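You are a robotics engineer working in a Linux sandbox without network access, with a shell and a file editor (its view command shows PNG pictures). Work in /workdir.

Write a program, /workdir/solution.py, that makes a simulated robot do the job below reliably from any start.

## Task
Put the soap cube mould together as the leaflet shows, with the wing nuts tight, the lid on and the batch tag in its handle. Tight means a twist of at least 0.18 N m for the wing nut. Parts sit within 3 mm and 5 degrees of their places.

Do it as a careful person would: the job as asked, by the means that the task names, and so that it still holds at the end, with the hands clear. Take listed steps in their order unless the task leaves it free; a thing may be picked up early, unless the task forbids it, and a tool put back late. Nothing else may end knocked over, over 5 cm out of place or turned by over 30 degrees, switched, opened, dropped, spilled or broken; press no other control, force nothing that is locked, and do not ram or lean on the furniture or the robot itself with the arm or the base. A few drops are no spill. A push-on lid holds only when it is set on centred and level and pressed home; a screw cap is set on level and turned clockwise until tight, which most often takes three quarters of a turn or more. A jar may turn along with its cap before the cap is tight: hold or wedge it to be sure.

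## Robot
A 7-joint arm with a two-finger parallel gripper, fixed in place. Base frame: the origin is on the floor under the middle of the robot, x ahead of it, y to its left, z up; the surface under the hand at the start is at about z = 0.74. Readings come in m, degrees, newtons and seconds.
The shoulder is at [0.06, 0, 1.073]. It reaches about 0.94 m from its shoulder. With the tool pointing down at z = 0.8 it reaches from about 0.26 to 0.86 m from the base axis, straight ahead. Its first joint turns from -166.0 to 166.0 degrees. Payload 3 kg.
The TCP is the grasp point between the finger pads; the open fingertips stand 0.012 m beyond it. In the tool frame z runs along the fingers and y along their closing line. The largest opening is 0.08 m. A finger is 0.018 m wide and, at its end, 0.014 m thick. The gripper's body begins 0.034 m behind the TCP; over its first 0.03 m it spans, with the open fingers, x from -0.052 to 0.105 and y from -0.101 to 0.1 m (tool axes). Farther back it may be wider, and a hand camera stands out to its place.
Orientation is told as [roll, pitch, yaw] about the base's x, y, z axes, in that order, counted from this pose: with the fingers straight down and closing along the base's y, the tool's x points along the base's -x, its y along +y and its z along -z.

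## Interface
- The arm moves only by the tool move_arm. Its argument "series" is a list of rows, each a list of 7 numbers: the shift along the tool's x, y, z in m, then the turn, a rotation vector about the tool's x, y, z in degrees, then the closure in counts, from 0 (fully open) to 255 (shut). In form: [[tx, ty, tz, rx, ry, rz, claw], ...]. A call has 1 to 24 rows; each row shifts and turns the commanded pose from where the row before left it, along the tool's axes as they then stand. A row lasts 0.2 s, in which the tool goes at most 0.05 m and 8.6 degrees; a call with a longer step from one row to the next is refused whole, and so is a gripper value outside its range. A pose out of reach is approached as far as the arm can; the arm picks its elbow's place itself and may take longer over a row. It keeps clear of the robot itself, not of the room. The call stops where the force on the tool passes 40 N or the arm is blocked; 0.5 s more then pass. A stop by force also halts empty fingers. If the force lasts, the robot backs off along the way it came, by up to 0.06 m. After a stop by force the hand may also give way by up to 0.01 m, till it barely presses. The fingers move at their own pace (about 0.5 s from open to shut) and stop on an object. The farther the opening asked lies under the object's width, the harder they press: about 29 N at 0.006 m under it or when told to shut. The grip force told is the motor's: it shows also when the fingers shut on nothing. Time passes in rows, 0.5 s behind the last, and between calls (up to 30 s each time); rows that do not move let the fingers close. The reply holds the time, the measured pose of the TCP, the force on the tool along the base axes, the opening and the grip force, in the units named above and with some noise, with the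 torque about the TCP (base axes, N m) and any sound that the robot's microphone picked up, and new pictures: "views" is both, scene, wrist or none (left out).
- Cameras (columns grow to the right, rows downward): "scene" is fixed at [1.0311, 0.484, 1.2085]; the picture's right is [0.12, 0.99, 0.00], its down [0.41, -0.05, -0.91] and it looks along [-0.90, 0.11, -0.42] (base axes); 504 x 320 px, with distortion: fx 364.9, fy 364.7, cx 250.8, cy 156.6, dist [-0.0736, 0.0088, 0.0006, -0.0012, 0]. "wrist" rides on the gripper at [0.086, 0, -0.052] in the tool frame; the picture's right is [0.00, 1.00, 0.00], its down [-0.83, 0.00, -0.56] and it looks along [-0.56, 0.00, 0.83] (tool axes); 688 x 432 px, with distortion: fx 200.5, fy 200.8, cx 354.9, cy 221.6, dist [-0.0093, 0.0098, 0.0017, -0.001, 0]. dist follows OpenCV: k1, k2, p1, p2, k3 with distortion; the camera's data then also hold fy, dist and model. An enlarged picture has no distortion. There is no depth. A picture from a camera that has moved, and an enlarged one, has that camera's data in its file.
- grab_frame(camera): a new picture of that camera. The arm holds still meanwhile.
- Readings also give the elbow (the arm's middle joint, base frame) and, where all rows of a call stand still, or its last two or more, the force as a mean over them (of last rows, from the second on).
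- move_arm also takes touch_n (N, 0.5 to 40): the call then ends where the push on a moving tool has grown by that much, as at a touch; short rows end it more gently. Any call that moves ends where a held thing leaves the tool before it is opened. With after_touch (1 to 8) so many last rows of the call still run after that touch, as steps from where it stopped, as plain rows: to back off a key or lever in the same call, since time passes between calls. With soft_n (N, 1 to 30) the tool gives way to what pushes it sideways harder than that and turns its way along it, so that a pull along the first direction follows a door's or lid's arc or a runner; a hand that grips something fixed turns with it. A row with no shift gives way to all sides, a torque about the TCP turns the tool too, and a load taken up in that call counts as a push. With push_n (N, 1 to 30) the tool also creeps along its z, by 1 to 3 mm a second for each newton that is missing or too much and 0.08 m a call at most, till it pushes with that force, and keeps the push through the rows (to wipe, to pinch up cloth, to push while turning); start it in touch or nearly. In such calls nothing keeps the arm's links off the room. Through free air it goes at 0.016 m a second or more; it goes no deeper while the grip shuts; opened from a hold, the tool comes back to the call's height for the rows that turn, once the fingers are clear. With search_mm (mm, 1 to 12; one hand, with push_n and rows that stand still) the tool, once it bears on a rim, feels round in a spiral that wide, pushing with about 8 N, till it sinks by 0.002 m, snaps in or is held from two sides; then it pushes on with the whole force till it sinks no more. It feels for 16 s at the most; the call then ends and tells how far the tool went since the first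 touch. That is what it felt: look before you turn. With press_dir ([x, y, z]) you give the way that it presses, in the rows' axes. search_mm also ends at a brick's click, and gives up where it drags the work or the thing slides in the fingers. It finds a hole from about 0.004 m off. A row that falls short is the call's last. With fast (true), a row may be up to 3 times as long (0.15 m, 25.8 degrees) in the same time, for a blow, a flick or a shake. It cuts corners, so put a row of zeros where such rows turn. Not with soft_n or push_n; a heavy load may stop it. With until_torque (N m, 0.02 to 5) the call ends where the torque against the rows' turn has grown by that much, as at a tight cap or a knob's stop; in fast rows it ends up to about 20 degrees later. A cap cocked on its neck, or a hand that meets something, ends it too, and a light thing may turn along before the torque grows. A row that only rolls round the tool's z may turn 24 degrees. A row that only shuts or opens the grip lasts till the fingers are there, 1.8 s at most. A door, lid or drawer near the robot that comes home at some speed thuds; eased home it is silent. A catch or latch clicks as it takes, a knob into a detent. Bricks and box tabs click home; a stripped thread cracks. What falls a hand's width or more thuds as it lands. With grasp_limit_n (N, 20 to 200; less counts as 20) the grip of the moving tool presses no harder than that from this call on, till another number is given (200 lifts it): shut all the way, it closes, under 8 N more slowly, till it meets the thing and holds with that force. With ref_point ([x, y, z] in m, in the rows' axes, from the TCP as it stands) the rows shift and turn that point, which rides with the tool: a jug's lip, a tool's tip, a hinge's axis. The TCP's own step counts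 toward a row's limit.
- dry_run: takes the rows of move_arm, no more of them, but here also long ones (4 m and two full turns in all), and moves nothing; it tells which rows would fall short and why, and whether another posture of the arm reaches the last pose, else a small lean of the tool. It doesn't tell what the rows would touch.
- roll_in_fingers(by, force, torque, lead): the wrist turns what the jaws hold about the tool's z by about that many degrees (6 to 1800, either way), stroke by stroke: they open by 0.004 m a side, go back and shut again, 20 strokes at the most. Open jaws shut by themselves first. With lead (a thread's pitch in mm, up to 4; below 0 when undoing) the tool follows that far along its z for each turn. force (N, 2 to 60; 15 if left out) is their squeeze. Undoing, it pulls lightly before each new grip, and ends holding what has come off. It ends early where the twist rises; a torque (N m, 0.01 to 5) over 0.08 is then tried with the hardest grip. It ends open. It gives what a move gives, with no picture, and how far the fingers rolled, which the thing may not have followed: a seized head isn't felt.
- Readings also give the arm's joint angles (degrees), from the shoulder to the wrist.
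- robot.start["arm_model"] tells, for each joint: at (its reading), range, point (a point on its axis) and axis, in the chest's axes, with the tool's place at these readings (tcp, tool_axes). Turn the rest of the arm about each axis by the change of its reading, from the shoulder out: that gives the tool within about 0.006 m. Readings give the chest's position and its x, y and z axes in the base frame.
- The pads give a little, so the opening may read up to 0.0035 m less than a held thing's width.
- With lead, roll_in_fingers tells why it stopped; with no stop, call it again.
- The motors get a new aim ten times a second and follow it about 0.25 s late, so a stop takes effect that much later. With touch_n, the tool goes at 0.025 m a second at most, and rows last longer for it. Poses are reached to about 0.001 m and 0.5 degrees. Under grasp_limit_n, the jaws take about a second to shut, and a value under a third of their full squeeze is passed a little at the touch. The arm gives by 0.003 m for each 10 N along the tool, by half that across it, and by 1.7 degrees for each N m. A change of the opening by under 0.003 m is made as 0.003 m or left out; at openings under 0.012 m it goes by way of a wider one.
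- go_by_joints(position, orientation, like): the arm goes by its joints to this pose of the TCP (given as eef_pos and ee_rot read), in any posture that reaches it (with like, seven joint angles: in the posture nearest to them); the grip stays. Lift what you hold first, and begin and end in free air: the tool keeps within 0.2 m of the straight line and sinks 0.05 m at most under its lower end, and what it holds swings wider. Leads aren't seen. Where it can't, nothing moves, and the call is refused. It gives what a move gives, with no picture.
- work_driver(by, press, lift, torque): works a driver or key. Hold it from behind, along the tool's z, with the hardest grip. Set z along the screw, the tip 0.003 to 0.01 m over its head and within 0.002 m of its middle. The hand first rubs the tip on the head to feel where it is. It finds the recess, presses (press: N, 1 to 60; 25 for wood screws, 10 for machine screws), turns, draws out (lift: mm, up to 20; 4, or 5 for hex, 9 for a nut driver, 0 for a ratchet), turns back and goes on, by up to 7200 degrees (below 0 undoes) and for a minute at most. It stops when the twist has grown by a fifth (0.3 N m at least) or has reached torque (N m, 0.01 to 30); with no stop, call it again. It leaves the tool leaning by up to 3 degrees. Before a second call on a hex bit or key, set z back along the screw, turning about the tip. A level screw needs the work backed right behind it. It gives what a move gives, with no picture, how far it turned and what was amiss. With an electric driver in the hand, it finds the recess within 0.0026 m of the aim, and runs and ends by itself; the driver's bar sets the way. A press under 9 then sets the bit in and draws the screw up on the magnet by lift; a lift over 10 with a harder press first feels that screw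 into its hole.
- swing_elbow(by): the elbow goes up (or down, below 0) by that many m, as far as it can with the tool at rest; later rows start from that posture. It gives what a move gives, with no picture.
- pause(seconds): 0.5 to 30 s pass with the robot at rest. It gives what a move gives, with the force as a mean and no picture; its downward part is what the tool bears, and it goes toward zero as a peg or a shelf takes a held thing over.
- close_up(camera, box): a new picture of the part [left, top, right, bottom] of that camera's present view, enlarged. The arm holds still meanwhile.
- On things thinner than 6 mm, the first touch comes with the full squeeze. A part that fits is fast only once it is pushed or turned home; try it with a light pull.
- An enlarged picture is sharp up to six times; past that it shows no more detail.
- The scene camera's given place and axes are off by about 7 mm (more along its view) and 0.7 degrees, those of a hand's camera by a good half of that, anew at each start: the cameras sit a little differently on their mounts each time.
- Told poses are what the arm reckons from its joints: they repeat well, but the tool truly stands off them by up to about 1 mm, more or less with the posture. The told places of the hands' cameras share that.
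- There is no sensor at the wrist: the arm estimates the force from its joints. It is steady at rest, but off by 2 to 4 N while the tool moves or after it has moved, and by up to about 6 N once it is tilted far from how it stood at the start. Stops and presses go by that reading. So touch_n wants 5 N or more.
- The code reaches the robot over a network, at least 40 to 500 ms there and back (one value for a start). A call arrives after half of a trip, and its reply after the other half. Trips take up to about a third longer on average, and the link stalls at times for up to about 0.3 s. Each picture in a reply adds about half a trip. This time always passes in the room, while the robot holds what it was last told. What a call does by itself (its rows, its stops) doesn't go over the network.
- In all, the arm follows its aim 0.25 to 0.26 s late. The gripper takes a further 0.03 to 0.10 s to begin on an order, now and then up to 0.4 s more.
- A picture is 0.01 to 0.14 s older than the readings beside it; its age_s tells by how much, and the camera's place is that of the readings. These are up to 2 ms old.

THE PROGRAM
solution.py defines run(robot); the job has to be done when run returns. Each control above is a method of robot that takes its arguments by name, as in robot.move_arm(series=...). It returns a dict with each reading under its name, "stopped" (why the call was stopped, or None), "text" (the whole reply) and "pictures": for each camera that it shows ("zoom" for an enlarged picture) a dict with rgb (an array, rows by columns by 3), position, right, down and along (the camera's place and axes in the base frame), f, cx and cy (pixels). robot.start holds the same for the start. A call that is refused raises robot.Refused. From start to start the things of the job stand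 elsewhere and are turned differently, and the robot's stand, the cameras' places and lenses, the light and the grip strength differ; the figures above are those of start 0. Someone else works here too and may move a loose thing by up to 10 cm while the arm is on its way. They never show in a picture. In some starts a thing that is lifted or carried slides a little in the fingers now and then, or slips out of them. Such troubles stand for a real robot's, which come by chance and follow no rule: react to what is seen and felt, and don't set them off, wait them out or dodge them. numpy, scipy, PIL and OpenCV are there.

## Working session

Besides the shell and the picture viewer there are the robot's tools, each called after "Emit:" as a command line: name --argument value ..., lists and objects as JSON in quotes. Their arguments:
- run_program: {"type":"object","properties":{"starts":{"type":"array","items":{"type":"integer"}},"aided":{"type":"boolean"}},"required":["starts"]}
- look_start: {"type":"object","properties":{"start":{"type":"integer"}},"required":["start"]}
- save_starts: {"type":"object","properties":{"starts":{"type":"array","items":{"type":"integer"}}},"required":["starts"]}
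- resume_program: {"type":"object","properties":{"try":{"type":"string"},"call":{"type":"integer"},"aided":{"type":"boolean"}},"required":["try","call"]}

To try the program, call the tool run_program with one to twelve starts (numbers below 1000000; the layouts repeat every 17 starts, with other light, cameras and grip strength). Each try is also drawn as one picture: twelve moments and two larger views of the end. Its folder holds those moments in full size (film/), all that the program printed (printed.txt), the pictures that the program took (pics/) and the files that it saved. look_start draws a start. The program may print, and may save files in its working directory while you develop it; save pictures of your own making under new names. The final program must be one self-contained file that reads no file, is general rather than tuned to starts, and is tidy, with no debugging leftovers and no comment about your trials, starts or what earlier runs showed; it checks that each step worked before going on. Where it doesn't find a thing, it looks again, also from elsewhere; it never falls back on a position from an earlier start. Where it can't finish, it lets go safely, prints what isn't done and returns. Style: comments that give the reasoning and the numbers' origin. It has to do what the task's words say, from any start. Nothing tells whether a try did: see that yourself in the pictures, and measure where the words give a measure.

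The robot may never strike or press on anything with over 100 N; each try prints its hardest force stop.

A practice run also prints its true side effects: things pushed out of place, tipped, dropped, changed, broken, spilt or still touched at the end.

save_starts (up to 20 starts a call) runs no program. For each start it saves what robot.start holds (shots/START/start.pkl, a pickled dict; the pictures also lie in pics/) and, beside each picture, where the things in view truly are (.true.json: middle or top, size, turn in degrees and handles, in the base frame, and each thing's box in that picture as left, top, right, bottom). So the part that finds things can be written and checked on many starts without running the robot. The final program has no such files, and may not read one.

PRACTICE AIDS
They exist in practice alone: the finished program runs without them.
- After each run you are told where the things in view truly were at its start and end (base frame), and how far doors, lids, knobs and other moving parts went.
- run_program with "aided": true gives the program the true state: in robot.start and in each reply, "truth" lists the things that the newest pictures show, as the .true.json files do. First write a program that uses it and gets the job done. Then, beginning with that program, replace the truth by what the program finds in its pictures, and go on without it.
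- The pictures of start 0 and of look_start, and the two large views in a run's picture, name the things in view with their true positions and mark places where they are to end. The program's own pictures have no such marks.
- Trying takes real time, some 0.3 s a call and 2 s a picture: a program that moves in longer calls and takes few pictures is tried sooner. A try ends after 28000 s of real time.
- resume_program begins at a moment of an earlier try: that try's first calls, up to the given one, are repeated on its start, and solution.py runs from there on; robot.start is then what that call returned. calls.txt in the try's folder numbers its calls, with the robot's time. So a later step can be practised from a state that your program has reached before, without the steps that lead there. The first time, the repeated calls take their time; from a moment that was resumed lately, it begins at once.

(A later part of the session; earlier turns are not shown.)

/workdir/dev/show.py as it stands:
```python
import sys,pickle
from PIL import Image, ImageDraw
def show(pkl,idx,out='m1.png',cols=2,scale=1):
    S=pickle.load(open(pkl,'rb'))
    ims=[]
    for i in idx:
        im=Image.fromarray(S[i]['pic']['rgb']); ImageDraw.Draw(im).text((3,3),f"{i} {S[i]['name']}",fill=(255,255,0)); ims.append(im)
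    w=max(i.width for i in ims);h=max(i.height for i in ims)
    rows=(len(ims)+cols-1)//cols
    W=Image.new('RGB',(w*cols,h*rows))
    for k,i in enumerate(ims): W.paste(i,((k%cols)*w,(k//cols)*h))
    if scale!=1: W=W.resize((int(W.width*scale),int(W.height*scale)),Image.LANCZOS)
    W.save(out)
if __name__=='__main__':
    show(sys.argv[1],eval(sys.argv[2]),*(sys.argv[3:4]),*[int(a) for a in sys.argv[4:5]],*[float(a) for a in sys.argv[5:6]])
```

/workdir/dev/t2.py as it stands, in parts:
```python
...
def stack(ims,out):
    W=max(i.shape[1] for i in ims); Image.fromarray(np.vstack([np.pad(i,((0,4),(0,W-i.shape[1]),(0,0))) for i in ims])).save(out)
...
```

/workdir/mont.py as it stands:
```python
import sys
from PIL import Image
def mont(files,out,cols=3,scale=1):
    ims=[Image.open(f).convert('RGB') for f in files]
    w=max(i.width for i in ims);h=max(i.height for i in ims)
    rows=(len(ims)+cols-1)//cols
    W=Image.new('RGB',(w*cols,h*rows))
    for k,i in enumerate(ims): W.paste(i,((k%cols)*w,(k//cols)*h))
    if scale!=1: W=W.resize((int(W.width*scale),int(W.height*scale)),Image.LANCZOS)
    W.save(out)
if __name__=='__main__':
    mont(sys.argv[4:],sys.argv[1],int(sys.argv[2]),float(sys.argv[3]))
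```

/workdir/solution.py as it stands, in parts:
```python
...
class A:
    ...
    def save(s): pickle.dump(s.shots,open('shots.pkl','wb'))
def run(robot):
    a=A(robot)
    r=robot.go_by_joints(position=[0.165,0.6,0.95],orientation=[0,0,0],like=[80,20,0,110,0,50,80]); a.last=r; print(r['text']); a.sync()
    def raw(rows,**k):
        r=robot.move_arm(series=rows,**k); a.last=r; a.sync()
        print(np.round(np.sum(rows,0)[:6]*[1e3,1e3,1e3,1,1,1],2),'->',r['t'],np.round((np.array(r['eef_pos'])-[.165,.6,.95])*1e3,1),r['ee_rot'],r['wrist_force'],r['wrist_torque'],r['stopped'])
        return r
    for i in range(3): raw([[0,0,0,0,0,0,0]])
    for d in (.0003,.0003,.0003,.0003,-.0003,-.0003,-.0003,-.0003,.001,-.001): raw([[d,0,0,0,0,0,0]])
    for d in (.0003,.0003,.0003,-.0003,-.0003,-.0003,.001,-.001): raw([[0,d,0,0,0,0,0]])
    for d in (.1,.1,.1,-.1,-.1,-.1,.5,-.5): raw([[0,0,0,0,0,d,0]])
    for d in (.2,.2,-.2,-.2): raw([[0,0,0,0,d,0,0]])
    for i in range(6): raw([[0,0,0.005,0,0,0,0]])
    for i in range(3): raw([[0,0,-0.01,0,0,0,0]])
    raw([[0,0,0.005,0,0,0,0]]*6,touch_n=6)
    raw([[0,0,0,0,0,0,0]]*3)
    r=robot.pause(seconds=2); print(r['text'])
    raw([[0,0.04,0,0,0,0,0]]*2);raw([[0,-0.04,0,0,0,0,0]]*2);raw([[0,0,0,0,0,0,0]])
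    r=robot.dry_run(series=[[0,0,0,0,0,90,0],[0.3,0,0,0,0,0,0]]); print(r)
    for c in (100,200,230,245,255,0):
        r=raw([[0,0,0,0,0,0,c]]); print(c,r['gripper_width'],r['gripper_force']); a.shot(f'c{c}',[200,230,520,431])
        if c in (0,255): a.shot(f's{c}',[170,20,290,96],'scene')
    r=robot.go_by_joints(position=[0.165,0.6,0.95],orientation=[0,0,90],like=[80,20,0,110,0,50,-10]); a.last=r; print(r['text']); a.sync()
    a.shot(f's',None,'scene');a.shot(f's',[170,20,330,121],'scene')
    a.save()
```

View /workdir/m1.png

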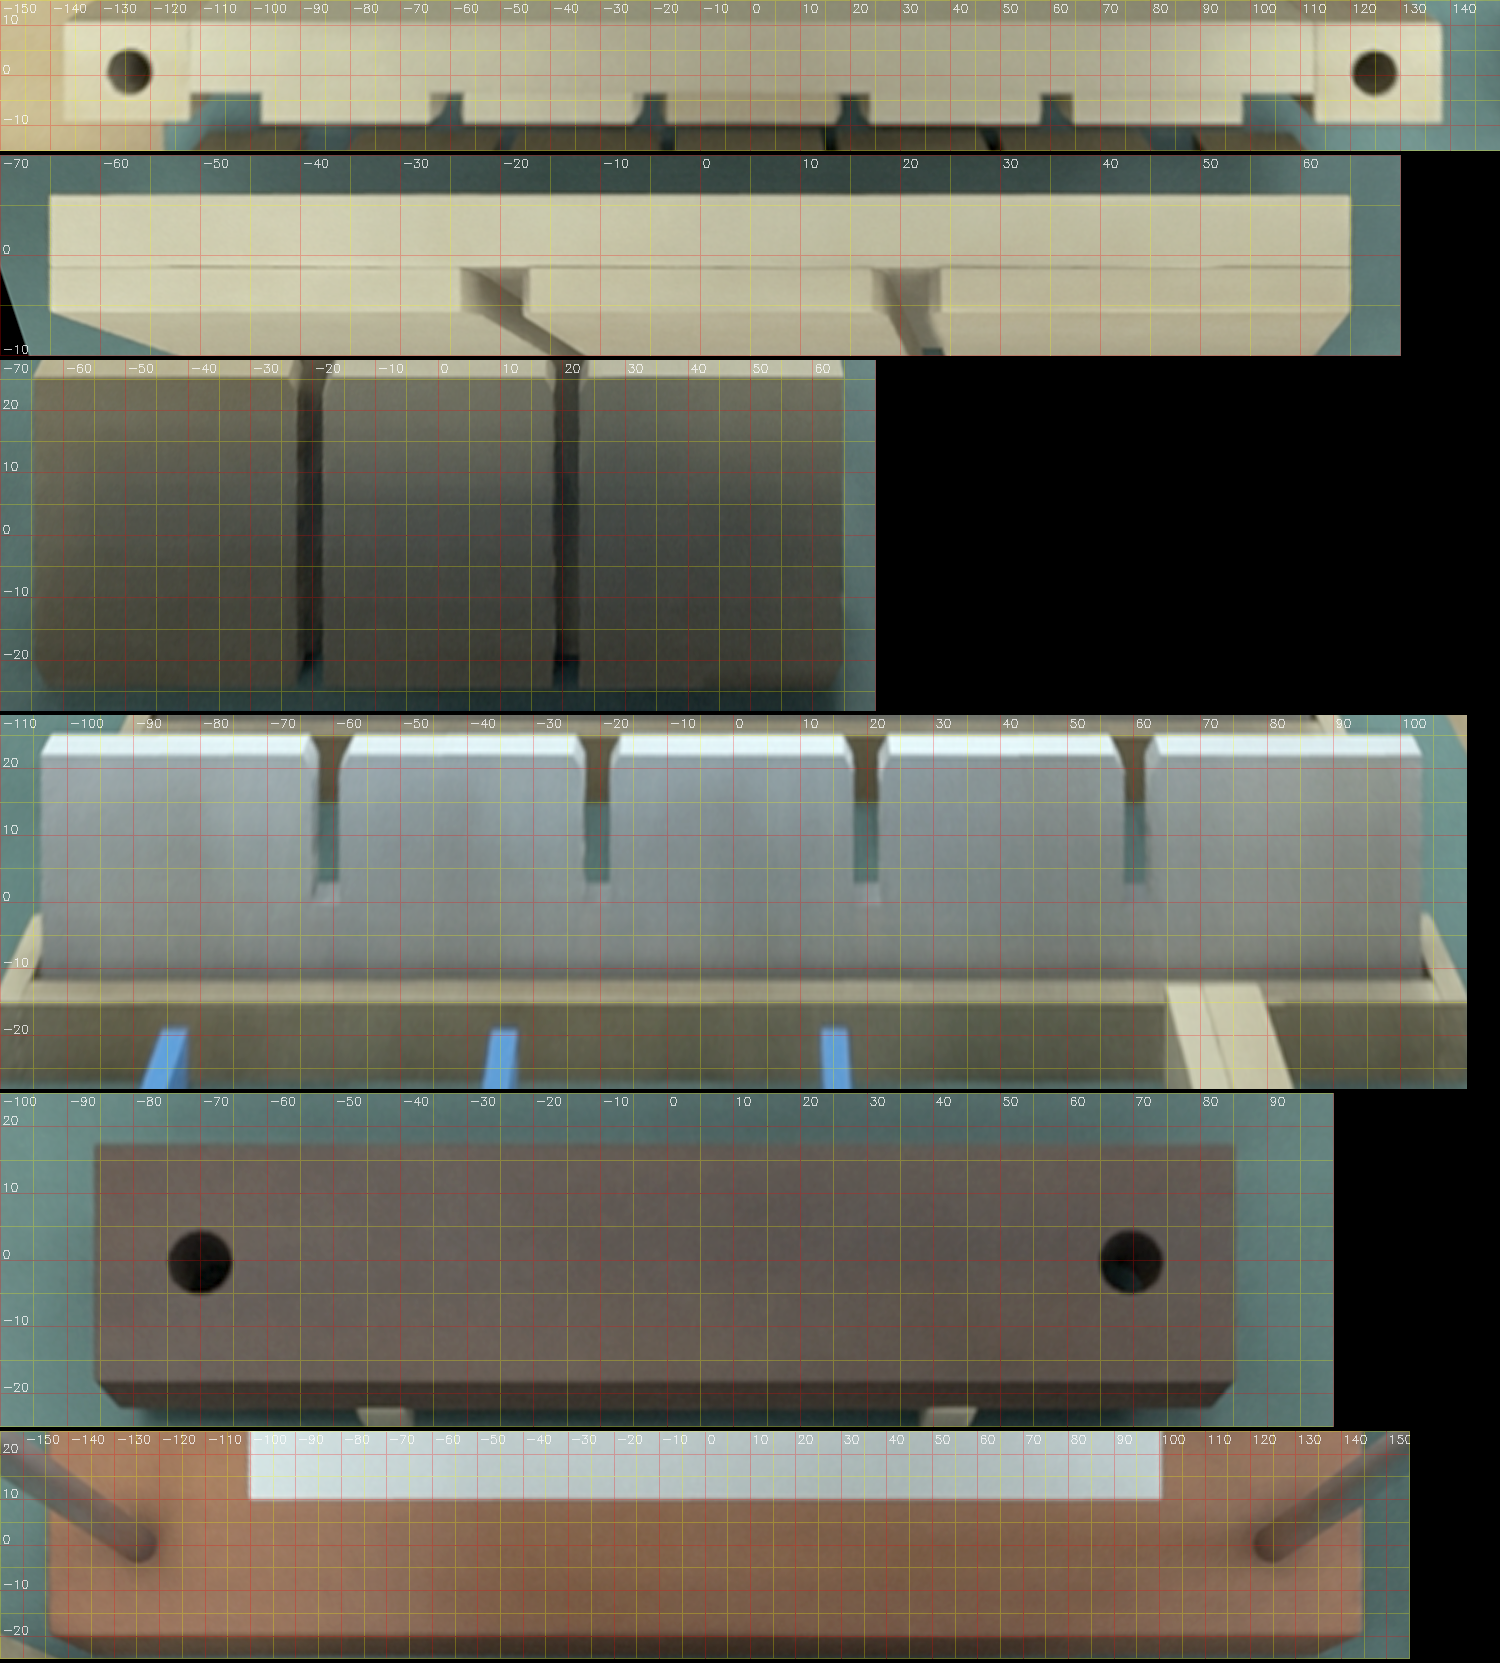

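View /workdir/m2.png

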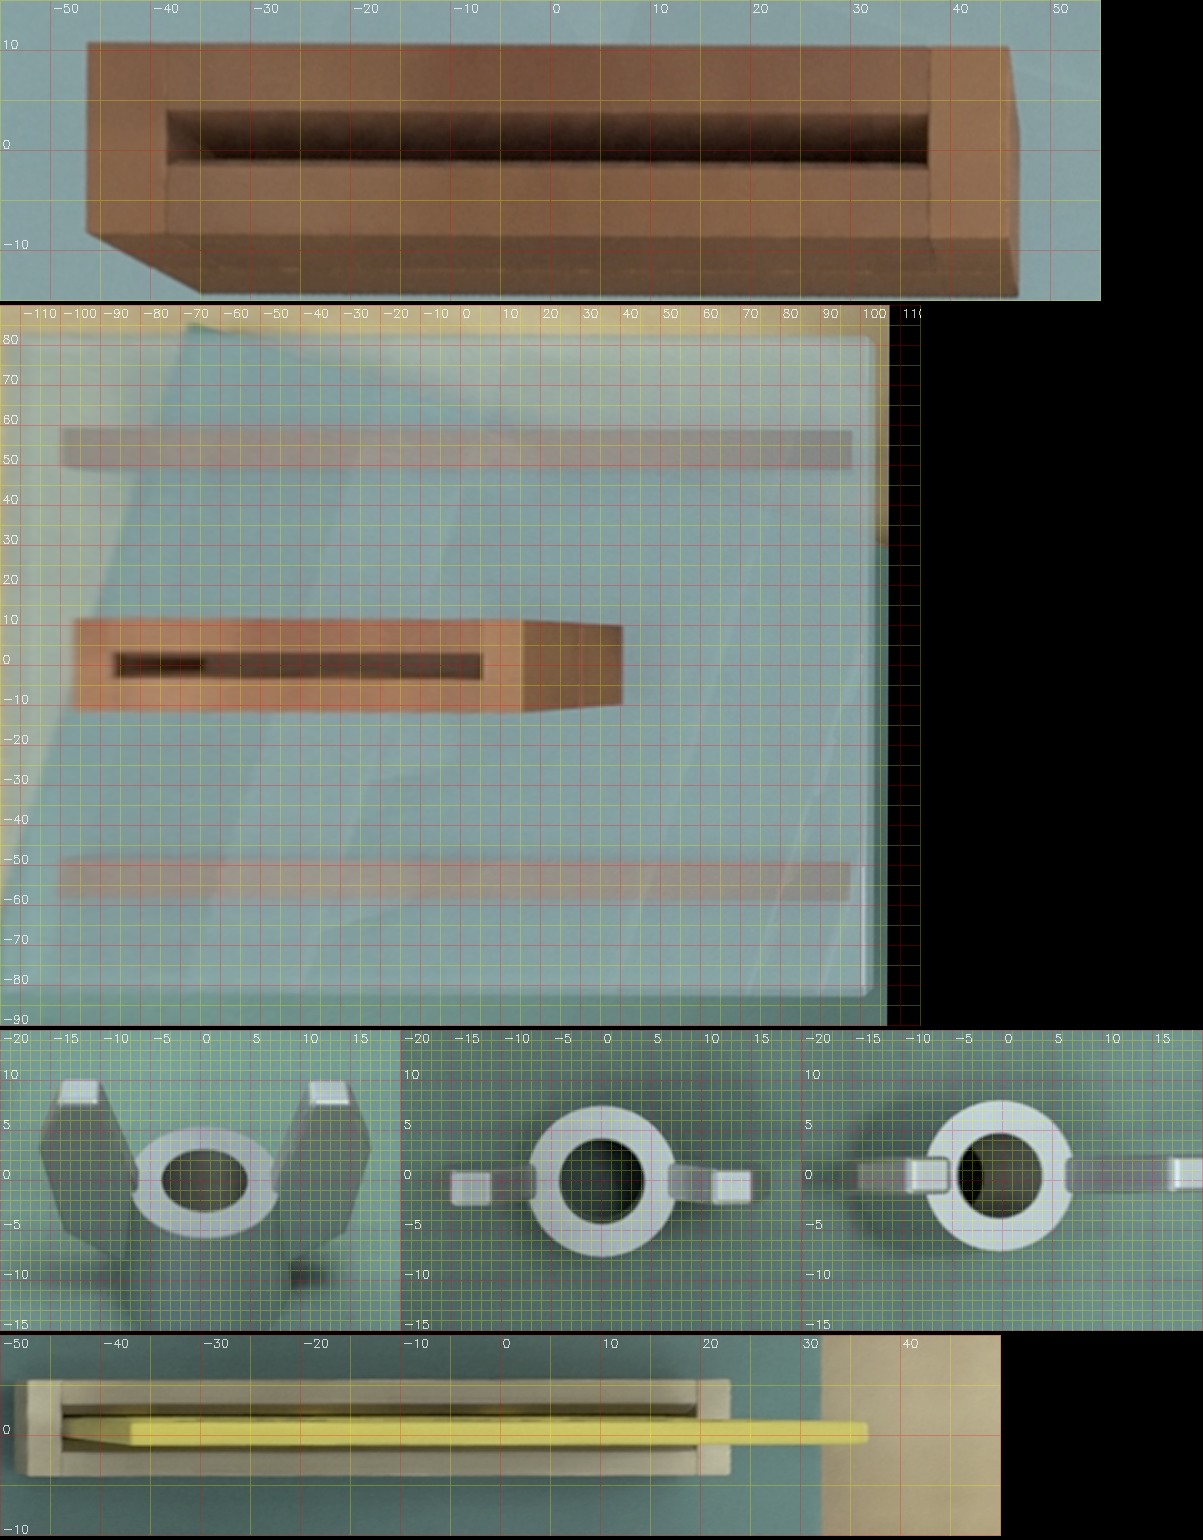

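```bash
mkdir -p /workdir/src; cd /workdir
cat > src/a_head.py <<'EOF'
"""Puts the soap cube mould together in the order of its leaflet.

The fits between the parts are about half a millimetre, finer than the cameras' told places and the
arm's told pose. So every part is described by its edges (sizes measured on the kit), the hand camera
is calibrated on the mould's base, and before each insertion the held part and its seat are measured
in the same picture, where those errors cancel.

Lengths are in m and angles in degrees, except in the parts' drawings, which are in mm.
A pose is a 4 x 4 matrix in the robot's base frame.
"""
import itertools

import cv2
import numpy as np
from scipy import ndimage
from scipy.optimize import least_squares
from scipy.spatial import ConvexHull
from scipy.spatial.transform import Rotation

MM = 0.001


# ---------------------------------------------------------------------------------------- poses

def pose(position=(0, 0, 0), rotation=None):
    matrix = np.eye(4)
    matrix[:3, 3] = position
    if rotation is not None:
        matrix[:3, :3] = rotation
    return matrix


def shift(x=0.0, y=0.0, z=0.0):
    return pose((x, y, z))


def turn(axis, degrees):
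    return pose(rotation=Rotation.from_euler(axis, degrees, degrees=True).as_matrix())


def inv(matrix):
    return np.linalg.inv(matrix)


def from_step(step):
    """The pose of a step: three shifts and a rotation vector in degrees."""
    return pose(step[:3], Rotation.from_rotvec(step[3:], degrees=True).as_matrix())


def to_step(matrix):
    return np.r_[matrix[:3, 3], Rotation.from_matrix(matrix[:3, :3]).as_rotvec(degrees=True)]


def apply(matrix, points):
    return np.asarray(points) @ matrix[:3, :3].T + matrix[:3, 3]


def unit(vectors):
    return vectors / (np.linalg.norm(vectors, axis=-1, keepdims=True) + 1e-12)


def wrap(degrees, period=360):
    return (degrees + period / 2) % period - period / 2


def heading(vector):
    return np.degrees(np.arctan2(vector[1], vector[0]))


def yaw_of(matrix):
    return heading(matrix[:3, 0])


def tilt_of(matrix):
    return np.degrees(np.arccos(np.clip(matrix[2, 2], -1, 1)))


def standing(position, yaw):
    return pose(position) @ turn('z', yaw)


def raised(matrix, height):
    return shift(z=height) @ matrix


def distance(a, b):
    return np.linalg.norm(a[:3, 3] - b[:3, 3])


DOWN = turn('y', 180)  # the tool's axes at roll = pitch = yaw = 0

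EOF
cat > src/b_shapes.py <<'EOF'

# ------------------------------------------------------------------------------ the parts' drawings

class Shape:
    """A thing as a camera sees it: pieces of edge, round rods, and convex solids that hide edges.

    It is drawn in mm, with the origin in the middle of its foot, x along it and z up.
    """
    FACES = 12  # every solid is padded to this many faces, so that all are tested in one array

    def __init__(self, name, size, piece=7.0):
        self.name, self.size, self.piece = name, np.array(size) * MM, piece
        self.points, self.reaches = np.zeros((0, 3)), np.zeros((0, 3))
        self.solids, self.rods = np.zeros((0, self.FACES, 4)), []

    def line(self, a, b):
        a, b = np.array(a, float), np.array(b, float)
        count = max(1, round(np.linalg.norm(b - a) / self.piece))
        along = (np.arange(count)[:, None] + 0.5) / count
        self._add(a + along * (b - a), np.tile(0.3 * (b - a) / count, (count, 1)))

    def loop(self, corners):
        for a, b in zip(corners, [*corners[1:], corners[0]]):
            self.line(a, b)

    def rectangle(self, half_x, half_y, z, y=0.0):
        self.loop([(i * half_x, y + j * half_y, z) for i, j in ((1, 1), (-1, 1), (-1, -1), (1, -1))])

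    def ring(self, centre, radius, count=12):
        angle = (np.arange(count) + 0.5) * 2 * np.pi / count
        spoke = radius * np.c_[np.cos(angle), np.sin(angle), 0 * angle]
        self._add(centre + spoke, 0.12 * np.cross((0, 0, 1), spoke))

    def solid(self, corners):
        # 0.15 mm undersize, so that a solid doesn't hide its own visible edges.
        faces = np.unique(ConvexHull(np.array(corners, float)).equations.round(5), axis=0)
        faces[:, 3] = (faces[:, 3] + 0.15) * MM
        self.solids = np.concatenate([self.solids, [np.resize(faces, (self.FACES, 4))]])

    def block(self, xs, ys, zs):
        self.solid(list(itertools.product(xs, ys, zs)))

    def box(self, half_x, half_y, low, high):
        self.block((-half_x, half_x), (-half_y, half_y), (low, high))
        for z in (low, high):
            self.rectangle(half_x, half_y, z)
        for x, y in itertools.product((-half_x, half_x), (-half_y, half_y)):
            self.line((x, y, low), (x, y, high))

    def rod(self, x, y, heights, radii):
        """An upright cylinder or cone: where its outline lies depends on the camera."""
        angles = np.arange(10) * np.pi / 5
        self.solid([(x + r * np.cos(a), y + r * np.sin(a), z) for z, r in zip(heights, radii) for a in angles])
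        count = max(2, round((heights[1] - heights[0]) / self.piece))
        for part in (np.arange(count) + 0.5) / count:
            z, radius = (np.interp(part, (0, 1), ends) for ends in (heights, radii))
            self.rods.append(np.array([x, y, z, radius, 0.3 * (heights[1] - heights[0]) / count]) * MM)

    def _add(self, points, reaches):
        self.points = np.r_[self.points, points * MM]
        self.reaches = np.r_[self.reaches, reaches * MM]

    def edges(self, eye):
        """The middles and half lengths of all pieces of edge, for a camera at `eye` (shape's frame)."""
        if not self.rods:
            return self.points, self.reaches
        rods = np.array(self.rods)
        side = unit(np.cross((0, 0, 1), eye - rods[:, :3])) * rods[:, 3:4]
        up = rods[:, 4:] * (0, 0, 1)
        return np.r_[self.points, rods[:, :3] + side, rods[:, :3] - side], np.r_[self.reaches, up, up]

    def corners(self):
        x, y, z = self.size
        return np.array(list(itertools.product((-x / 2, x / 2), (-y / 2, y / 2), (0, z))))


CROSS_X = (-60.9, -20.3, 20.3, 60.9)  # 200 mm inside, in five cells with 3 mm dividers between them
CROSS_Y = (-20.5, 20.5)               # 120 mm inside, in three cells
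STUD_X, STUD_Y, STUD_TOP = 124.6, 70.0, 68.0
END_GROOVE_X = 106.0                  # the middle of the grooves that take the short walls
WALL_HEIGHT, BAR_HEIGHT, BASE_HEIGHT = 50.0, 10.0, 20.0
RIB_HEIGHT, LID_HEIGHT, SLOT_DEPTH = 4.0, 36.0, 16.0
HUB_HEIGHT = 11.0


def slot(x):
    """A divider's slot: 4 mm wide, with a 6.6 mm mouth. (mouth, side, side, mouth) along x."""
    return x - 3.3, x - 2, x + 2, x + 3.3


def teeth(half, cuts):
    """What is left between the cuts, each as (mouth, side, side, mouth) along x."""
    return np.r_[-half, -half, np.ravel(cuts), half, half].reshape(-1, 4)[:, [1, 0, 3, 2]]


def draw_wall(name, length, thickness, cuts, depth):
    """A wall with upright grooves in its -y face."""
    shape = Shape(name, (length, thickness, WALL_HEIGHT))
    half, back, top = length / 2, thickness / 2, WALL_HEIGHT
    floor = depth - back
    shape.block((-half, half), (floor, back), (0, top))
    outline = [(half, back, top), (-half, back, top)]
    for mouth_0, side_0, side_1, mouth_1 in teeth(half, cuts):
        shape.block((mouth_0, mouth_1), (-back, floor + 1), (0, top))
        outline += [(mouth_0, floor, top), (mouth_0, -back, top), (mouth_1, -back, top), (mouth_1, floor, top)]
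        shape.line((side_0, -back, 0), (side_1, -back, 0))
        for x in (side_0, side_1):
            shape.line((x, -back, 0), (x, -back, top - 4))
    shape.loop(outline)
    shape.line((-half, back, 0), (half, back, 0))
    for x in (-half, half):
        shape.line((x, back, 0), (x, back, top))
        shape.line((x, back, 0), (x, -back, 0))
    return shape


def draw_long_wall():
    wide = (98.3, 99.6, 112.4, 112.4)  # only its inner side has a lead-in
    shape = draw_wall('long wall', 276, 20, [[-x for x in wide[::-1]], *map(slot, CROSS_X), wide], 6.0)
    for x in (-STUD_X, STUD_X):
        shape.ring((x, 0, WALL_HEIGHT), 4.6)
    return shape


def draw_divider(name, length, crossings, slots_up):
    """A 3 mm plate, 44 mm high, slotted to half its height."""
    shape = Shape(name, (length, 3, 44))
    half = length / 2
    spine, rim = (0, 44) if slots_up else (44, 0)
    throat = rim + (-3 if slots_up else 3)
    shape.block((-half, half), (-1.5, 1.5), (spine, 22))
    outline = [(half, spine), (-half, spine)]
    for mouth_0, side_0, side_1, mouth_1 in teeth(half, [slot(x) for x in crossings]):
        shape.block((mouth_0, mouth_1), (-1.5, 1.5), (spine, rim))
        outline += [(side_0, 22), (side_0, throat), (mouth_0, rim), (mouth_1, rim), (side_1, throat), (side_1, 22)]
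    for y in (-1.5, 1.5):
        shape.loop([(x, y, z) for x, z in outline])
    for x, z in outline:
        if z == 44:
            shape.line((x, -1.5, z), (x, 1.5, z))
    return shape


def draw_plain(name, size, piece=7.0):
    shape = Shape(name, size, piece)
    shape.box(size[0] / 2, size[1] / 2, 0, size[2])
    return shape


def draw_bar():
    shape = draw_plain('clamp bar', (171.6, 35.8, BAR_HEIGHT))
    for x in (-STUD_Y, STUD_Y):
        shape.ring((x, 0, BAR_HEIGHT), 4.8)
    return shape


def draw_base():
    """Unlike the others it has its origin in its top face, on which the mould is built."""
    shape = Shape('base', (290, 180, STUD_TOP))
    shape.box(145, 90, -BASE_HEIGHT, 0)
    shape.rectangle(100, 60, 0.3)  # the white liner
    for x, y in itertools.product((-STUD_X, STUD_X), (-STUD_Y, STUD_Y)):
        shape.rod(x, y, (0, STUD_TOP - 1), (4, 4))
    return shape


def draw_lid():
    """The pane is clear: it hides nothing, and the ribs under it show."""
    shape = Shape('lid', (209, 160, LID_HEIGHT))
    shape.rectangle(104.5, 80, RIB_HEIGHT + 4)
    for y in (-54, 54):
        shape.rectangle(98, 5, RIB_HEIGHT, y)
    shape.box(46, 9.5, RIB_HEIGHT + 4, LID_HEIGHT)
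    shape.rectangle(38, 2.5, LID_HEIGHT)
    return shape


def draw_nut():
    shape = Shape('wing nut', (33, 17, 19), piece=3.0)
    shape.rod(0, 0, (0, HUB_HEIGHT), (8.5, 7.5))
    for z, radius in ((0, 8.5), (HUB_HEIGHT, 7.5)):
        shape.ring((0, 0, z), radius, 16)
        shape.ring((0, 0, z), 4.25)
    wing = ((7.2, 11.0), (10.8, 19.0), (14.6, 19.0), (16.6, 13.0), (14.0, 4.5), (8.3, 1.5))
    for side in (-1, 1):
        shape.solid([(side * x, y, z) for x, z in wing for y in (-1.6, 1.6)])
        for (x0, z0), (x1, z1) in zip(wing, wing[1:]):
            shape.line((side * x1, -1.6, z1), (side * x1, 1.6, z1))
            for y in (-1.6, 1.6):
                shape.line((side * x0, y, z0), (side * x1, y, z1))
    return shape


BASE = draw_base()
LONG_WALL = draw_long_wall()
SHORT_WALL = draw_wall('short wall', 130, 12, [slot(y) for y in CROSS_Y], 4.5)
LONG_DIVIDER = draw_divider('long divider', 207, CROSS_X, slots_up=True)
SHORT_DIVIDER = draw_divider('short divider', 130, CROSS_Y, slots_up=False)
BAR = draw_bar()
LID = draw_lid()
TAG = draw_plain('batch tag', (74, 2.2, 50), piece=5.0)
NUT = draw_nut()


def solids_at(shape, place):
    """The shape's solids as faces (a, b, c, d) in the base frame; inside is where all are negative."""
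    return shape.solids @ inv(place)


def hand_solids(tool, opening):
    """The fingers and the hand's body, a little oversize: they hide what lies behind them."""
    shape = Shape('hand', (0, 0, 0))
    inner = opening / MM / 2 - 0.7
    for side in (-1, 1):
        shape.block((-10, 10), (side * inner, side * (inner + 17)), (-8, 13.5))
        shape.solid([(x, side * (inner + y), z) for x in (-12, 12) for y, z in ((7, -6), (18, -6), (29, -32), (7, -32))])
    shape.block((-32, 32), (-105, 105), (-100, -29))
    return solids_at(shape, tool)

EOF
cat > src/c_vision.py <<'EOF'

# --------------------------------------------------------------------------- pictures and edge fits

def told_camera(picture):
    axes = np.array([picture['right'], picture['down'], picture['along']]).T
    return pose(picture['position'], Rotation.from_matrix(axes).as_matrix())


class View:
    """A picture with its camera's pose; for the hand camera also the tool's pose and the hand's bulk."""

    def __init__(self, picture, camera, tool=None, opening=0.0):
        self.rgb = np.asarray(picture['rgb'], np.float32)
        self.focal = np.array([picture['f'], picture.get('fy', picture['f'])])
        self.centre = np.array([picture['cx'], picture['cy']])
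        self.dist = picture.get('dist')
        self.extent = np.array(self.rgb.shape[1::-1])
        self.camera, self.tool, self.opening = camera, tool, opening
        self.hand = np.zeros((0, Shape.FACES, 4)) if tool is None else hand_solids(tool, opening)

    @property
    def eye(self):
        return self.camera[:3, 3]

    def project(self, points):
        local = (np.asarray(points) - self.eye) @ self.camera[:3, :3]
        # What lies behind the camera is thrown far out of the picture.
        xy = np.where(local[..., 2:] > 0.005, local[..., :2] / np.maximum(local[..., 2:], 0.005), 9.0)
        if self.dist is not None:
            k1, k2, p1, p2 = self.dist[:4]
            x, y = xy[..., 0], xy[..., 1]
            r = np.minimum(x * x + y * y, 2.0 * np.sum((self.extent / 2 / self.focal) ** 2))
            gain = 1 + k1 * r + k2 * r * r
            xy = np.stack([x * gain + 2 * p1 * x * y + p2 * (r + 2 * x * x),
                           y * gain + 2 * p2 * x * y + p1 * (r + 2 * y * y)], -1)
        return xy * self.focal + self.centre

    def inside(self, pixels, margin=2):
        return np.all((pixels > margin) & (pixels < self.extent - 1 - margin), axis=-1)

    def sample(self, pixels):
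        """Colours at a two-dimensional array of pixels."""
        return cv2.remap(self.rgb, pixels.astype(np.float32), None, cv2.INTER_LINEAR, borderMode=cv2.BORDER_REPLICATE)

    def hidden(self, points, solids):
        """Which points have one of the solids between them and the camera."""
        if not len(solids):
            return np.zeros(len(points), bool)
        start = (solids[..., :3] @ self.eye + solids[..., 3]).astype(np.float32)
        rate = ((points - self.eye) @ solids[..., :3].reshape(-1, 3).T).astype(np.float32).reshape(-1, *start.shape)
        crossing = -start / np.where(np.abs(rate) < 1e-9, np.float32(1e-9), rate)
        enter = np.where(rate <= -1e-9, crossing, 0).max(axis=2)
        leave = np.where(rate > -1e-9, crossing, 1).min(axis=2)
        return (np.maximum(enter, 0) < np.minimum(leave, 1)).any(axis=1)


class Edges:
    """The visible edge pieces of some things in one view, and the colour steps found across each."""
    STEP = 0.5      # px between the samples of a profile
    FAINT = 0.012   # colour change per px, as a part of the brightness, that is just told from grain

    def __init__(self, view, things, others, reach):
        self.view = view
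        points, reaches = [], []
        for shape, place in things:
            middles, halves = shape.edges(apply(inv(place), view.eye))
            points.append(apply(place, middles))
            reaches.append(halves @ place[:3, :3].T)
        points, reaches = np.concatenate(points), np.concatenate(reaches)
        pixels = view.project(points)
        along = view.project(points + reaches) - pixels
        keep = view.inside(pixels, 4) & (np.linalg.norm(along, axis=1) > 0.25)
        solids = np.concatenate([view.hand, *(solids_at(*thing) for thing in [*things, *others])])
        keep[keep] = ~view.hidden(points[keep], solids)
        self.points, self.pixels, along = points[keep], pixels[keep], along[keep]
        self.normals = unit(along[:, ::-1] * (1, -1))
        self.pixel_size = np.linalg.norm(self.points - view.eye, axis=1) / view.focal[0]
        if keep.any():
            self._find_steps(along, min(60, 3 + reach / self.pixel_size.min()))

    def _find_steps(self, along, span):
        count = int(span / self.STEP) + 4
        self.offsets = np.arange(-count, count + 1) * self.STEP
        across = self.pixels[:, None] + self.offsets[:, None] * self.normals[:, None]
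        profile = np.mean([self.view.sample(across + part * along[:, None]) for part in np.linspace(-1, 1, 5)], axis=0)
        slope = np.linalg.norm(ndimage.gaussian_filter1d(profile, 1.4, axis=1, order=1), axis=2) / self.STEP
        contrast = slope / (np.linalg.norm(profile, axis=2) + 40)
        before, after = np.roll(slope, 1, axis=1), np.roll(slope, -1, axis=1)
        peak = (slope > before) & (slope >= after) & (contrast > 0.5 * self.FAINT) & self.view.inside(across)
        peak[:, [0, -1]] = False
        # A parabola through three samples places each step to about a twentieth of a pixel.
        self.steps = self.offsets + 0.5 * self.STEP * (before - after) / np.minimum(before - 2 * slope + after, -1e-6)
        self.strength = np.where(peak, contrast ** 2 / (contrast ** 2 + (2 * self.FAINT) ** 2), 0)

    def jacobian(self, pivot):
        """How many px each piece moves across itself for a step (m, degrees) made in the pivot's frame."""
        local = apply(inv(pivot), self.points)
        moves = [np.tile(axis, (len(local), 1)) for axis in np.eye(3)]
        moves += [np.cross(axis, local) * np.pi / 180 for axis in np.eye(3)]
        tiny = 1e-5
        return np.stack([np.sum((self.view.project(self.points + tiny * move @ pivot[:3, :3].T) - self.pixels)
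                                * self.normals, axis=1) / tiny for move in moves], axis=1)

    def votes(self, moved, blur):
        """For each row of expected moves (px), the sum of the strengths found there."""
        width = max(0.7, blur / np.median(self.pixel_size)) / self.STEP
        table = self.strength.copy()
        for k in range(1, int(2.5 * width) + 1):
            weight = np.exp(-0.5 * (k / width) ** 2)
            table[:, k:] = np.maximum(table[:, k:], weight * self.strength[:, :-k])
            table[:, :-k] = np.maximum(table[:, :-k], weight * self.strength[:, k:])
        index = np.clip(np.rint((moved - self.offsets[0]) / self.STEP).astype(np.int32), 0, len(self.offsets) - 1)
        return table[np.arange(len(table)), index].sum(axis=-1)

    def match(self, moved, width):
        """The best step near each expected move: its distance from there (px) and its weight."""
        gaps = self.steps - moved[:, None]
        weights = self.strength * np.exp(-0.5 * np.minimum(gaps / np.reshape(width, (-1, 1)), 20) ** 2)
        rows, best = np.arange(len(moved)), weights.argmax(axis=1)
        return np.where(weights[rows, best] > 0, gaps[rows, best], 0), weights[rows, best]


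class Fit:
    """Moves things, as one rigid body, until their edges lie on the colour steps in the views.

    `spread` is how far (m, degrees, along and about the pivot's axes) they may be expected to be off;
    a zero holds that freedom. `search` is how far to try every pose first, which keeps a row of like
    edges from catching the fit. `others` only hide edges.
    `motion` is the result, `support` the part of the visible edges that was found (0 to 1), and
    `doubt` the standard error that is left in each freedom.
    """

    def __init__(self, things, views, spread, search=None, others=(), pivot=None):
        self.things, self.views, self.others = things, views, others
        self.pivot = things[0][1] if pivot is None else pivot
        self.spread = np.maximum(spread, 1e-7)
        self.step, self.doubt = np.zeros(6), self.spread
        self.support, self.count = 0.0, 0
        if search is not None:
            self._search(np.array(search, float))
        for slack in (0.8 * MM, 0.25 * MM):
            self._settle(slack)
        self.place = self.motion @ things[0][1]

    @property
    def motion(self):
        return self.pivot @ from_step(self.step) @ inv(self.pivot)

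    def _edges(self, reach):
        moved = [(shape, self.motion @ place) for shape, place in self.things]
        found = [Edges(view, moved, self.others, reach) for view in self.views]
        return [(edges, edges.jacobian(self.motion @ self.pivot)) for edges in found if len(edges.points)]

    def _search(self, search):
        arm = max(np.linalg.norm(shape.size[:2]) / 2 for shape, _ in self.things) * np.pi / 180
        lengths = search * (1, 1, 1, arm, arm, arm)
        found = self._edges(np.linalg.norm(lengths))
        # A grid of some 6000 poses, evenly spaced in what they move the edges by.
        pitch = max(0.3 * MM, (np.prod(2 * lengths[lengths > 0]) / 6000) ** (1 / np.count_nonzero(lengths)))
        axes = [np.linspace(-s, s, 2 * int(np.ceil(length / pitch)) + 1) for s, length in zip(search, lengths)]
        grid = np.stack(np.meshgrid(*axes), -1).reshape(-1, 6).astype(np.float32)
        if found:
            votes = sum(edges.votes(grid @ jacobian.T.astype(np.float32), 0.6 * pitch) for edges, jacobian in found)
            self.step = grid[np.argmax(votes - 0.5 * np.sum((grid / self.spread) ** 2, axis=1))].astype(float)

    def _settle(self, slack):
        found = self._edges(3 * slack)
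        if not found:
            return
        change, prior = np.zeros(6), np.diag(self.spread ** -2.0)
        for narrowing in (1.5, 1.0, 1.0, 0.8, 0.7, 0.7):
            normal, pull = prior.copy(), -prior @ (self.step + change)
            for edges, jacobian in found:
                gaps, weights = edges.match(jacobian @ change, narrowing * np.hypot(0.8, slack / edges.pixel_size))
                # A step is placed to 0.4 px and drawn to 0.1 mm; neighbours share their errors, hence the 4.
                weights = weights / (4 * (0.4 ** 2 + (0.1 * MM / edges.pixel_size) ** 2))
                normal += (jacobian.T * weights) @ jacobian
                pull += (jacobian.T * weights) @ gaps
            change += np.linalg.solve(normal, pull)
        self.step = to_step(from_step(self.step) @ from_step(change))
        self.doubt = np.sqrt(np.diag(np.linalg.inv(normal)))
        weights = np.concatenate([edges.match(jacobian @ change, np.hypot(1.0, 0.4 * MM / edges.pixel_size))[1]
                                  for edges, jacobian in found])
        self.support, self.count = weights.mean(), len(weights)

EOF
cat > dev/dv.py <<'EOF'
import sys,pickle,glob,json,time,os
for f in sorted(glob.glob('/workdir/src/*.py')): exec(compile(open(f).read(),f,'exec'))
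from PIL import Image, ImageDraw
np.set_printoptions(precision=2,suppress=True,linewidth=170)
MT=pose((.086,-.0016,-.0518),Rotation.from_matrix(np.array([[0,1,0],[-.827,0,-.5622],[-.5622,0,.827]]).T).as_matrix())
def overlay(view,things,others=(),scale=2,crop=False,hand=False,gain=1.):
    im=cv2.resize(np.clip(view.rgb*gain,0,255).astype(np.uint8),None,fx=scale,fy=scale,interpolation=cv2.INTER_CUBIC)
    if hand and len(view.hand):
        u,v=np.meshgrid(np.arange(0,view.extent[0],4),np.arange(0,view.extent[1],4)); uv=np.c_[u.ravel(),v.ravel()]
        P=apply(view.camera,np.c_[(uv-view.centre)/view.focal,np.ones(len(uv))])
        for q in uv[view.hidden(P,view.hand)]: cv2.circle(im,tuple(int(a) for a in (q+.5)*scale),1,(255,0,255),-1)
    e=Edges(view,things,others,.001) if things else None
    if e is not None and len(e.points):
        g,w=e.match(np.zeros(len(e.points)),np.hypot(1,.4*MM/e.pixel_size))
        for p,n,ww in zip(e.pixels,e.normals,w):
            t=np.array([n[1],-n[0]])*2.5/scale; a=((p-t+.5)*scale-.5)*16; b=((p+t+.5)*scale-.5)*16
            cv2.line(im,tuple(int(x) for x in a),tuple(int(x) for x in b),(0,255,0) if ww>.5 else (255,255,0) if ww>.15 else (255,0,0),1,cv2.LINE_AA,4)
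        if crop:
            lo=np.maximum((e.pixels.min(0)-15)*scale,0).astype(int); hi=((e.pixels.max(0)+15)*scale).astype(int); im=im[lo[1]:hi[1],lo[0]:hi[0]]
    return im
def sheet(ims,out='/workdir/m1.png',width=1500,labels=None):
    x=y=h=0; pos=[]
    for i in ims:
        if x+i.shape[1]>width and x>0: x=0;y+=h+3;h=0
        pos.append((x,y)); x+=i.shape[1]+3; h=max(h,i.shape[0])
    W=Image.new('RGB',(max(p[0]+i.shape[1] for p,i in zip(pos,ims)),y+h)); d=ImageDraw.Draw(W)
    for k,(p,i) in enumerate(zip(pos,ims)):
        W.paste(Image.fromarray(np.ascontiguousarray(i).astype(np.uint8)),p)
        if labels: d.text((p[0]+2,p[1]+2),str(labels[k]),fill=(255,255,0))
    W.save(out)
def mmdeg(step): return np.array(step)*[1e3,1e3,1e3,1,1,1]
EOF
cat > dev/t4.py <<'EOF'
from dv import *
S=pickle.load(open('runs/005_start0/shots.pkl','rb')); m=np.load('dev/m0.npy'); E=from_step(np.r_[m[:3],np.degrees(m[3:])])
def vw(i):
    c=told_camera(S[i]['pic']); return View(S[i]['pic'],c@E,c@inv(MT),.08)
ims=[]
F=[.003,.003,.003,.5,.5,1]
for sh,p,yaw,idx in ((BASE,(.165,.67,.769),0,(1,3,0)),(LONG_WALL,(-.115,.565,.749),0,(7,8,6)),(SHORT_WALL,(.565,.605,.749),90,(28,)),(SHORT_WALL,(.52,.605,.749),-90,(23,)),(LONG_DIVIDER,(.46,.708,.749),0,(25,)),(SHORT_DIVIDER,(.35,.605,.749),90,(22,)),(BAR,(.165,.473,.757),0,(19,)),(LID,(-.167,.719,.749),18,(15,16,17)),(NUT,(.452,.469,.749),166,(29,30,31,32)),(TAG,(.535,.49,.749),0,(26,27))):
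    for i in idx:
        t=time.time(); v=vw(i); f=Fit([(sh,standing(p,yaw))],[v],F,search=[.003,.003,0,0,0,1 if sh is not NUT else 5])
        print(sh.name,i,mmdeg(f.step),mmdeg(f.doubt),round(f.support,2),f.count,round(time.time()-t,2))
        ims.append(overlay(v,[(sh,f.place)],crop=True,hand=i in(0,),scale=2 if sh is not NUT else 3,gain=1.3))
sheet(ims[:6],'m1.png',1900);sheet(ims[6:14],'m2.png',1900);sheet(ims[14:],'m3.png',1900)
EOF
python3 dev/t4.py
```

```text
base 1 [ 0.98 -0.32 -0.12  0.03 -0.12  0.01] [0.07 0.05 0.14 0.09 0.06 0.04] 0.88 262 0.08
base 3 [ 0.74 -0.53 -0.51 -0.06 -0.04 -0.02] [0.1  0.06 0.11 0.07 0.08 0.05] 0.8 323 0.06
base 0 [ 0.65 -0.72 -0.53 -0.11 -0.13  0.02] [0.1  0.1  0.24 0.17 0.11 0.06] 0.84 334 0.06
long wall 7 [ 1.03 -0.5  -0.19 -0.27 -0.07 -0.01] [0.1  0.11 0.14 0.13 0.12 0.07] 0.91 183 0.02
long wall 8 [ 1.13 -0.41  0.22 -0.29  0.18 -0.17] [0.28 0.32 0.6  0.12 0.21 0.12] 0.91 81 0.01
long wall 6 [ 0.69 -0.34  0.19 -0.01 -0.11  0.03] [0.42 0.1  0.53 0.13 0.19 0.04] 0.79 212 0.02
short wall 28 [-0.83 -0.23 -0.88  0.11  0.22  0.05] [0.1  0.06 0.33 0.09 0.18 0.05] 0.92 105 0.01
short wall 23 [ 0.79  1.48 -0.33  0.16 -0.02 -0.  ] [0.1  0.22 0.24 0.17 0.15 0.17] 0.92 105 0.01
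long divider 25 [ 0.34 -0.81  0.27 -0.02  0.06  0.05] [0.07 0.25 0.17 0.34 0.13 0.14] 0.73 180 0.02
short divider 22 [-0.3  -0.91  0.38 -0.07 -0.13  0.02] [0.12 0.07 0.38 0.09 0.32 0.06] 0.94 91 0.01
clamp bar 19 [ 0.44 -0.7  -0.6  -0.02  0.14  0.06] [0.14 0.14 0.22 0.3  0.35 0.18] 0.92 111 0.01
lid 15 [ 0.88 -0.55  0.65 -0.03  0.69 -0.22] [0.13 0.05 0.15 0.08 0.08 0.05] 0.7 289 0.03
lid 16 [-0.48 -0.58  0.22 -0.14  0.71 -0.19] [0.2  0.03 0.13 0.06 0.06 0.05] 0.67 213 0.03
lid 17 [ 1.02  0.28  0.33  0.32  0.4  -0.14] [0.08 0.06 0.15 0.09 0.11 0.05] 0.77 299 0.04
wing nut 29 [-0.73  0.98 -0.59 -0.33  0.07 -0.16] [0.6  0.08 0.85 0.32 0.43 0.23] 0.76 85 0.01
wing nut 30 [-0.41  0.63 -0.91  0.06  0.03 -0.96] [0.09 0.46 0.67 0.43 0.38 0.62] 0.7 78 0.01
wing nut 31 [-0.38 -0.91 -2.44 -0.25 -0.23 -0.02] [0.09 0.67 0.48 0.42 0.37 0.89] 0.63 82 0.01
wing nut 32 [-0.78  0.43 -0.16  0.14 -0.01  0.01] [0.09 0.09 0.94 0.32 0.4  0.25] 0.75 84 0.01
batch tag 26 [ 1.02 -0.46 -0.9   0.09 -0.1   0.08] [0.48 0.05 0.82 0.06 0.39 0.05] 0.91 79 0.01
batch tag 27 [ 1.2   0.23  1.17  0.3  -0.09  0.09] [0.31 0.56 0.69 0.33 0.32 0.33] 0.7 75 0.01
```

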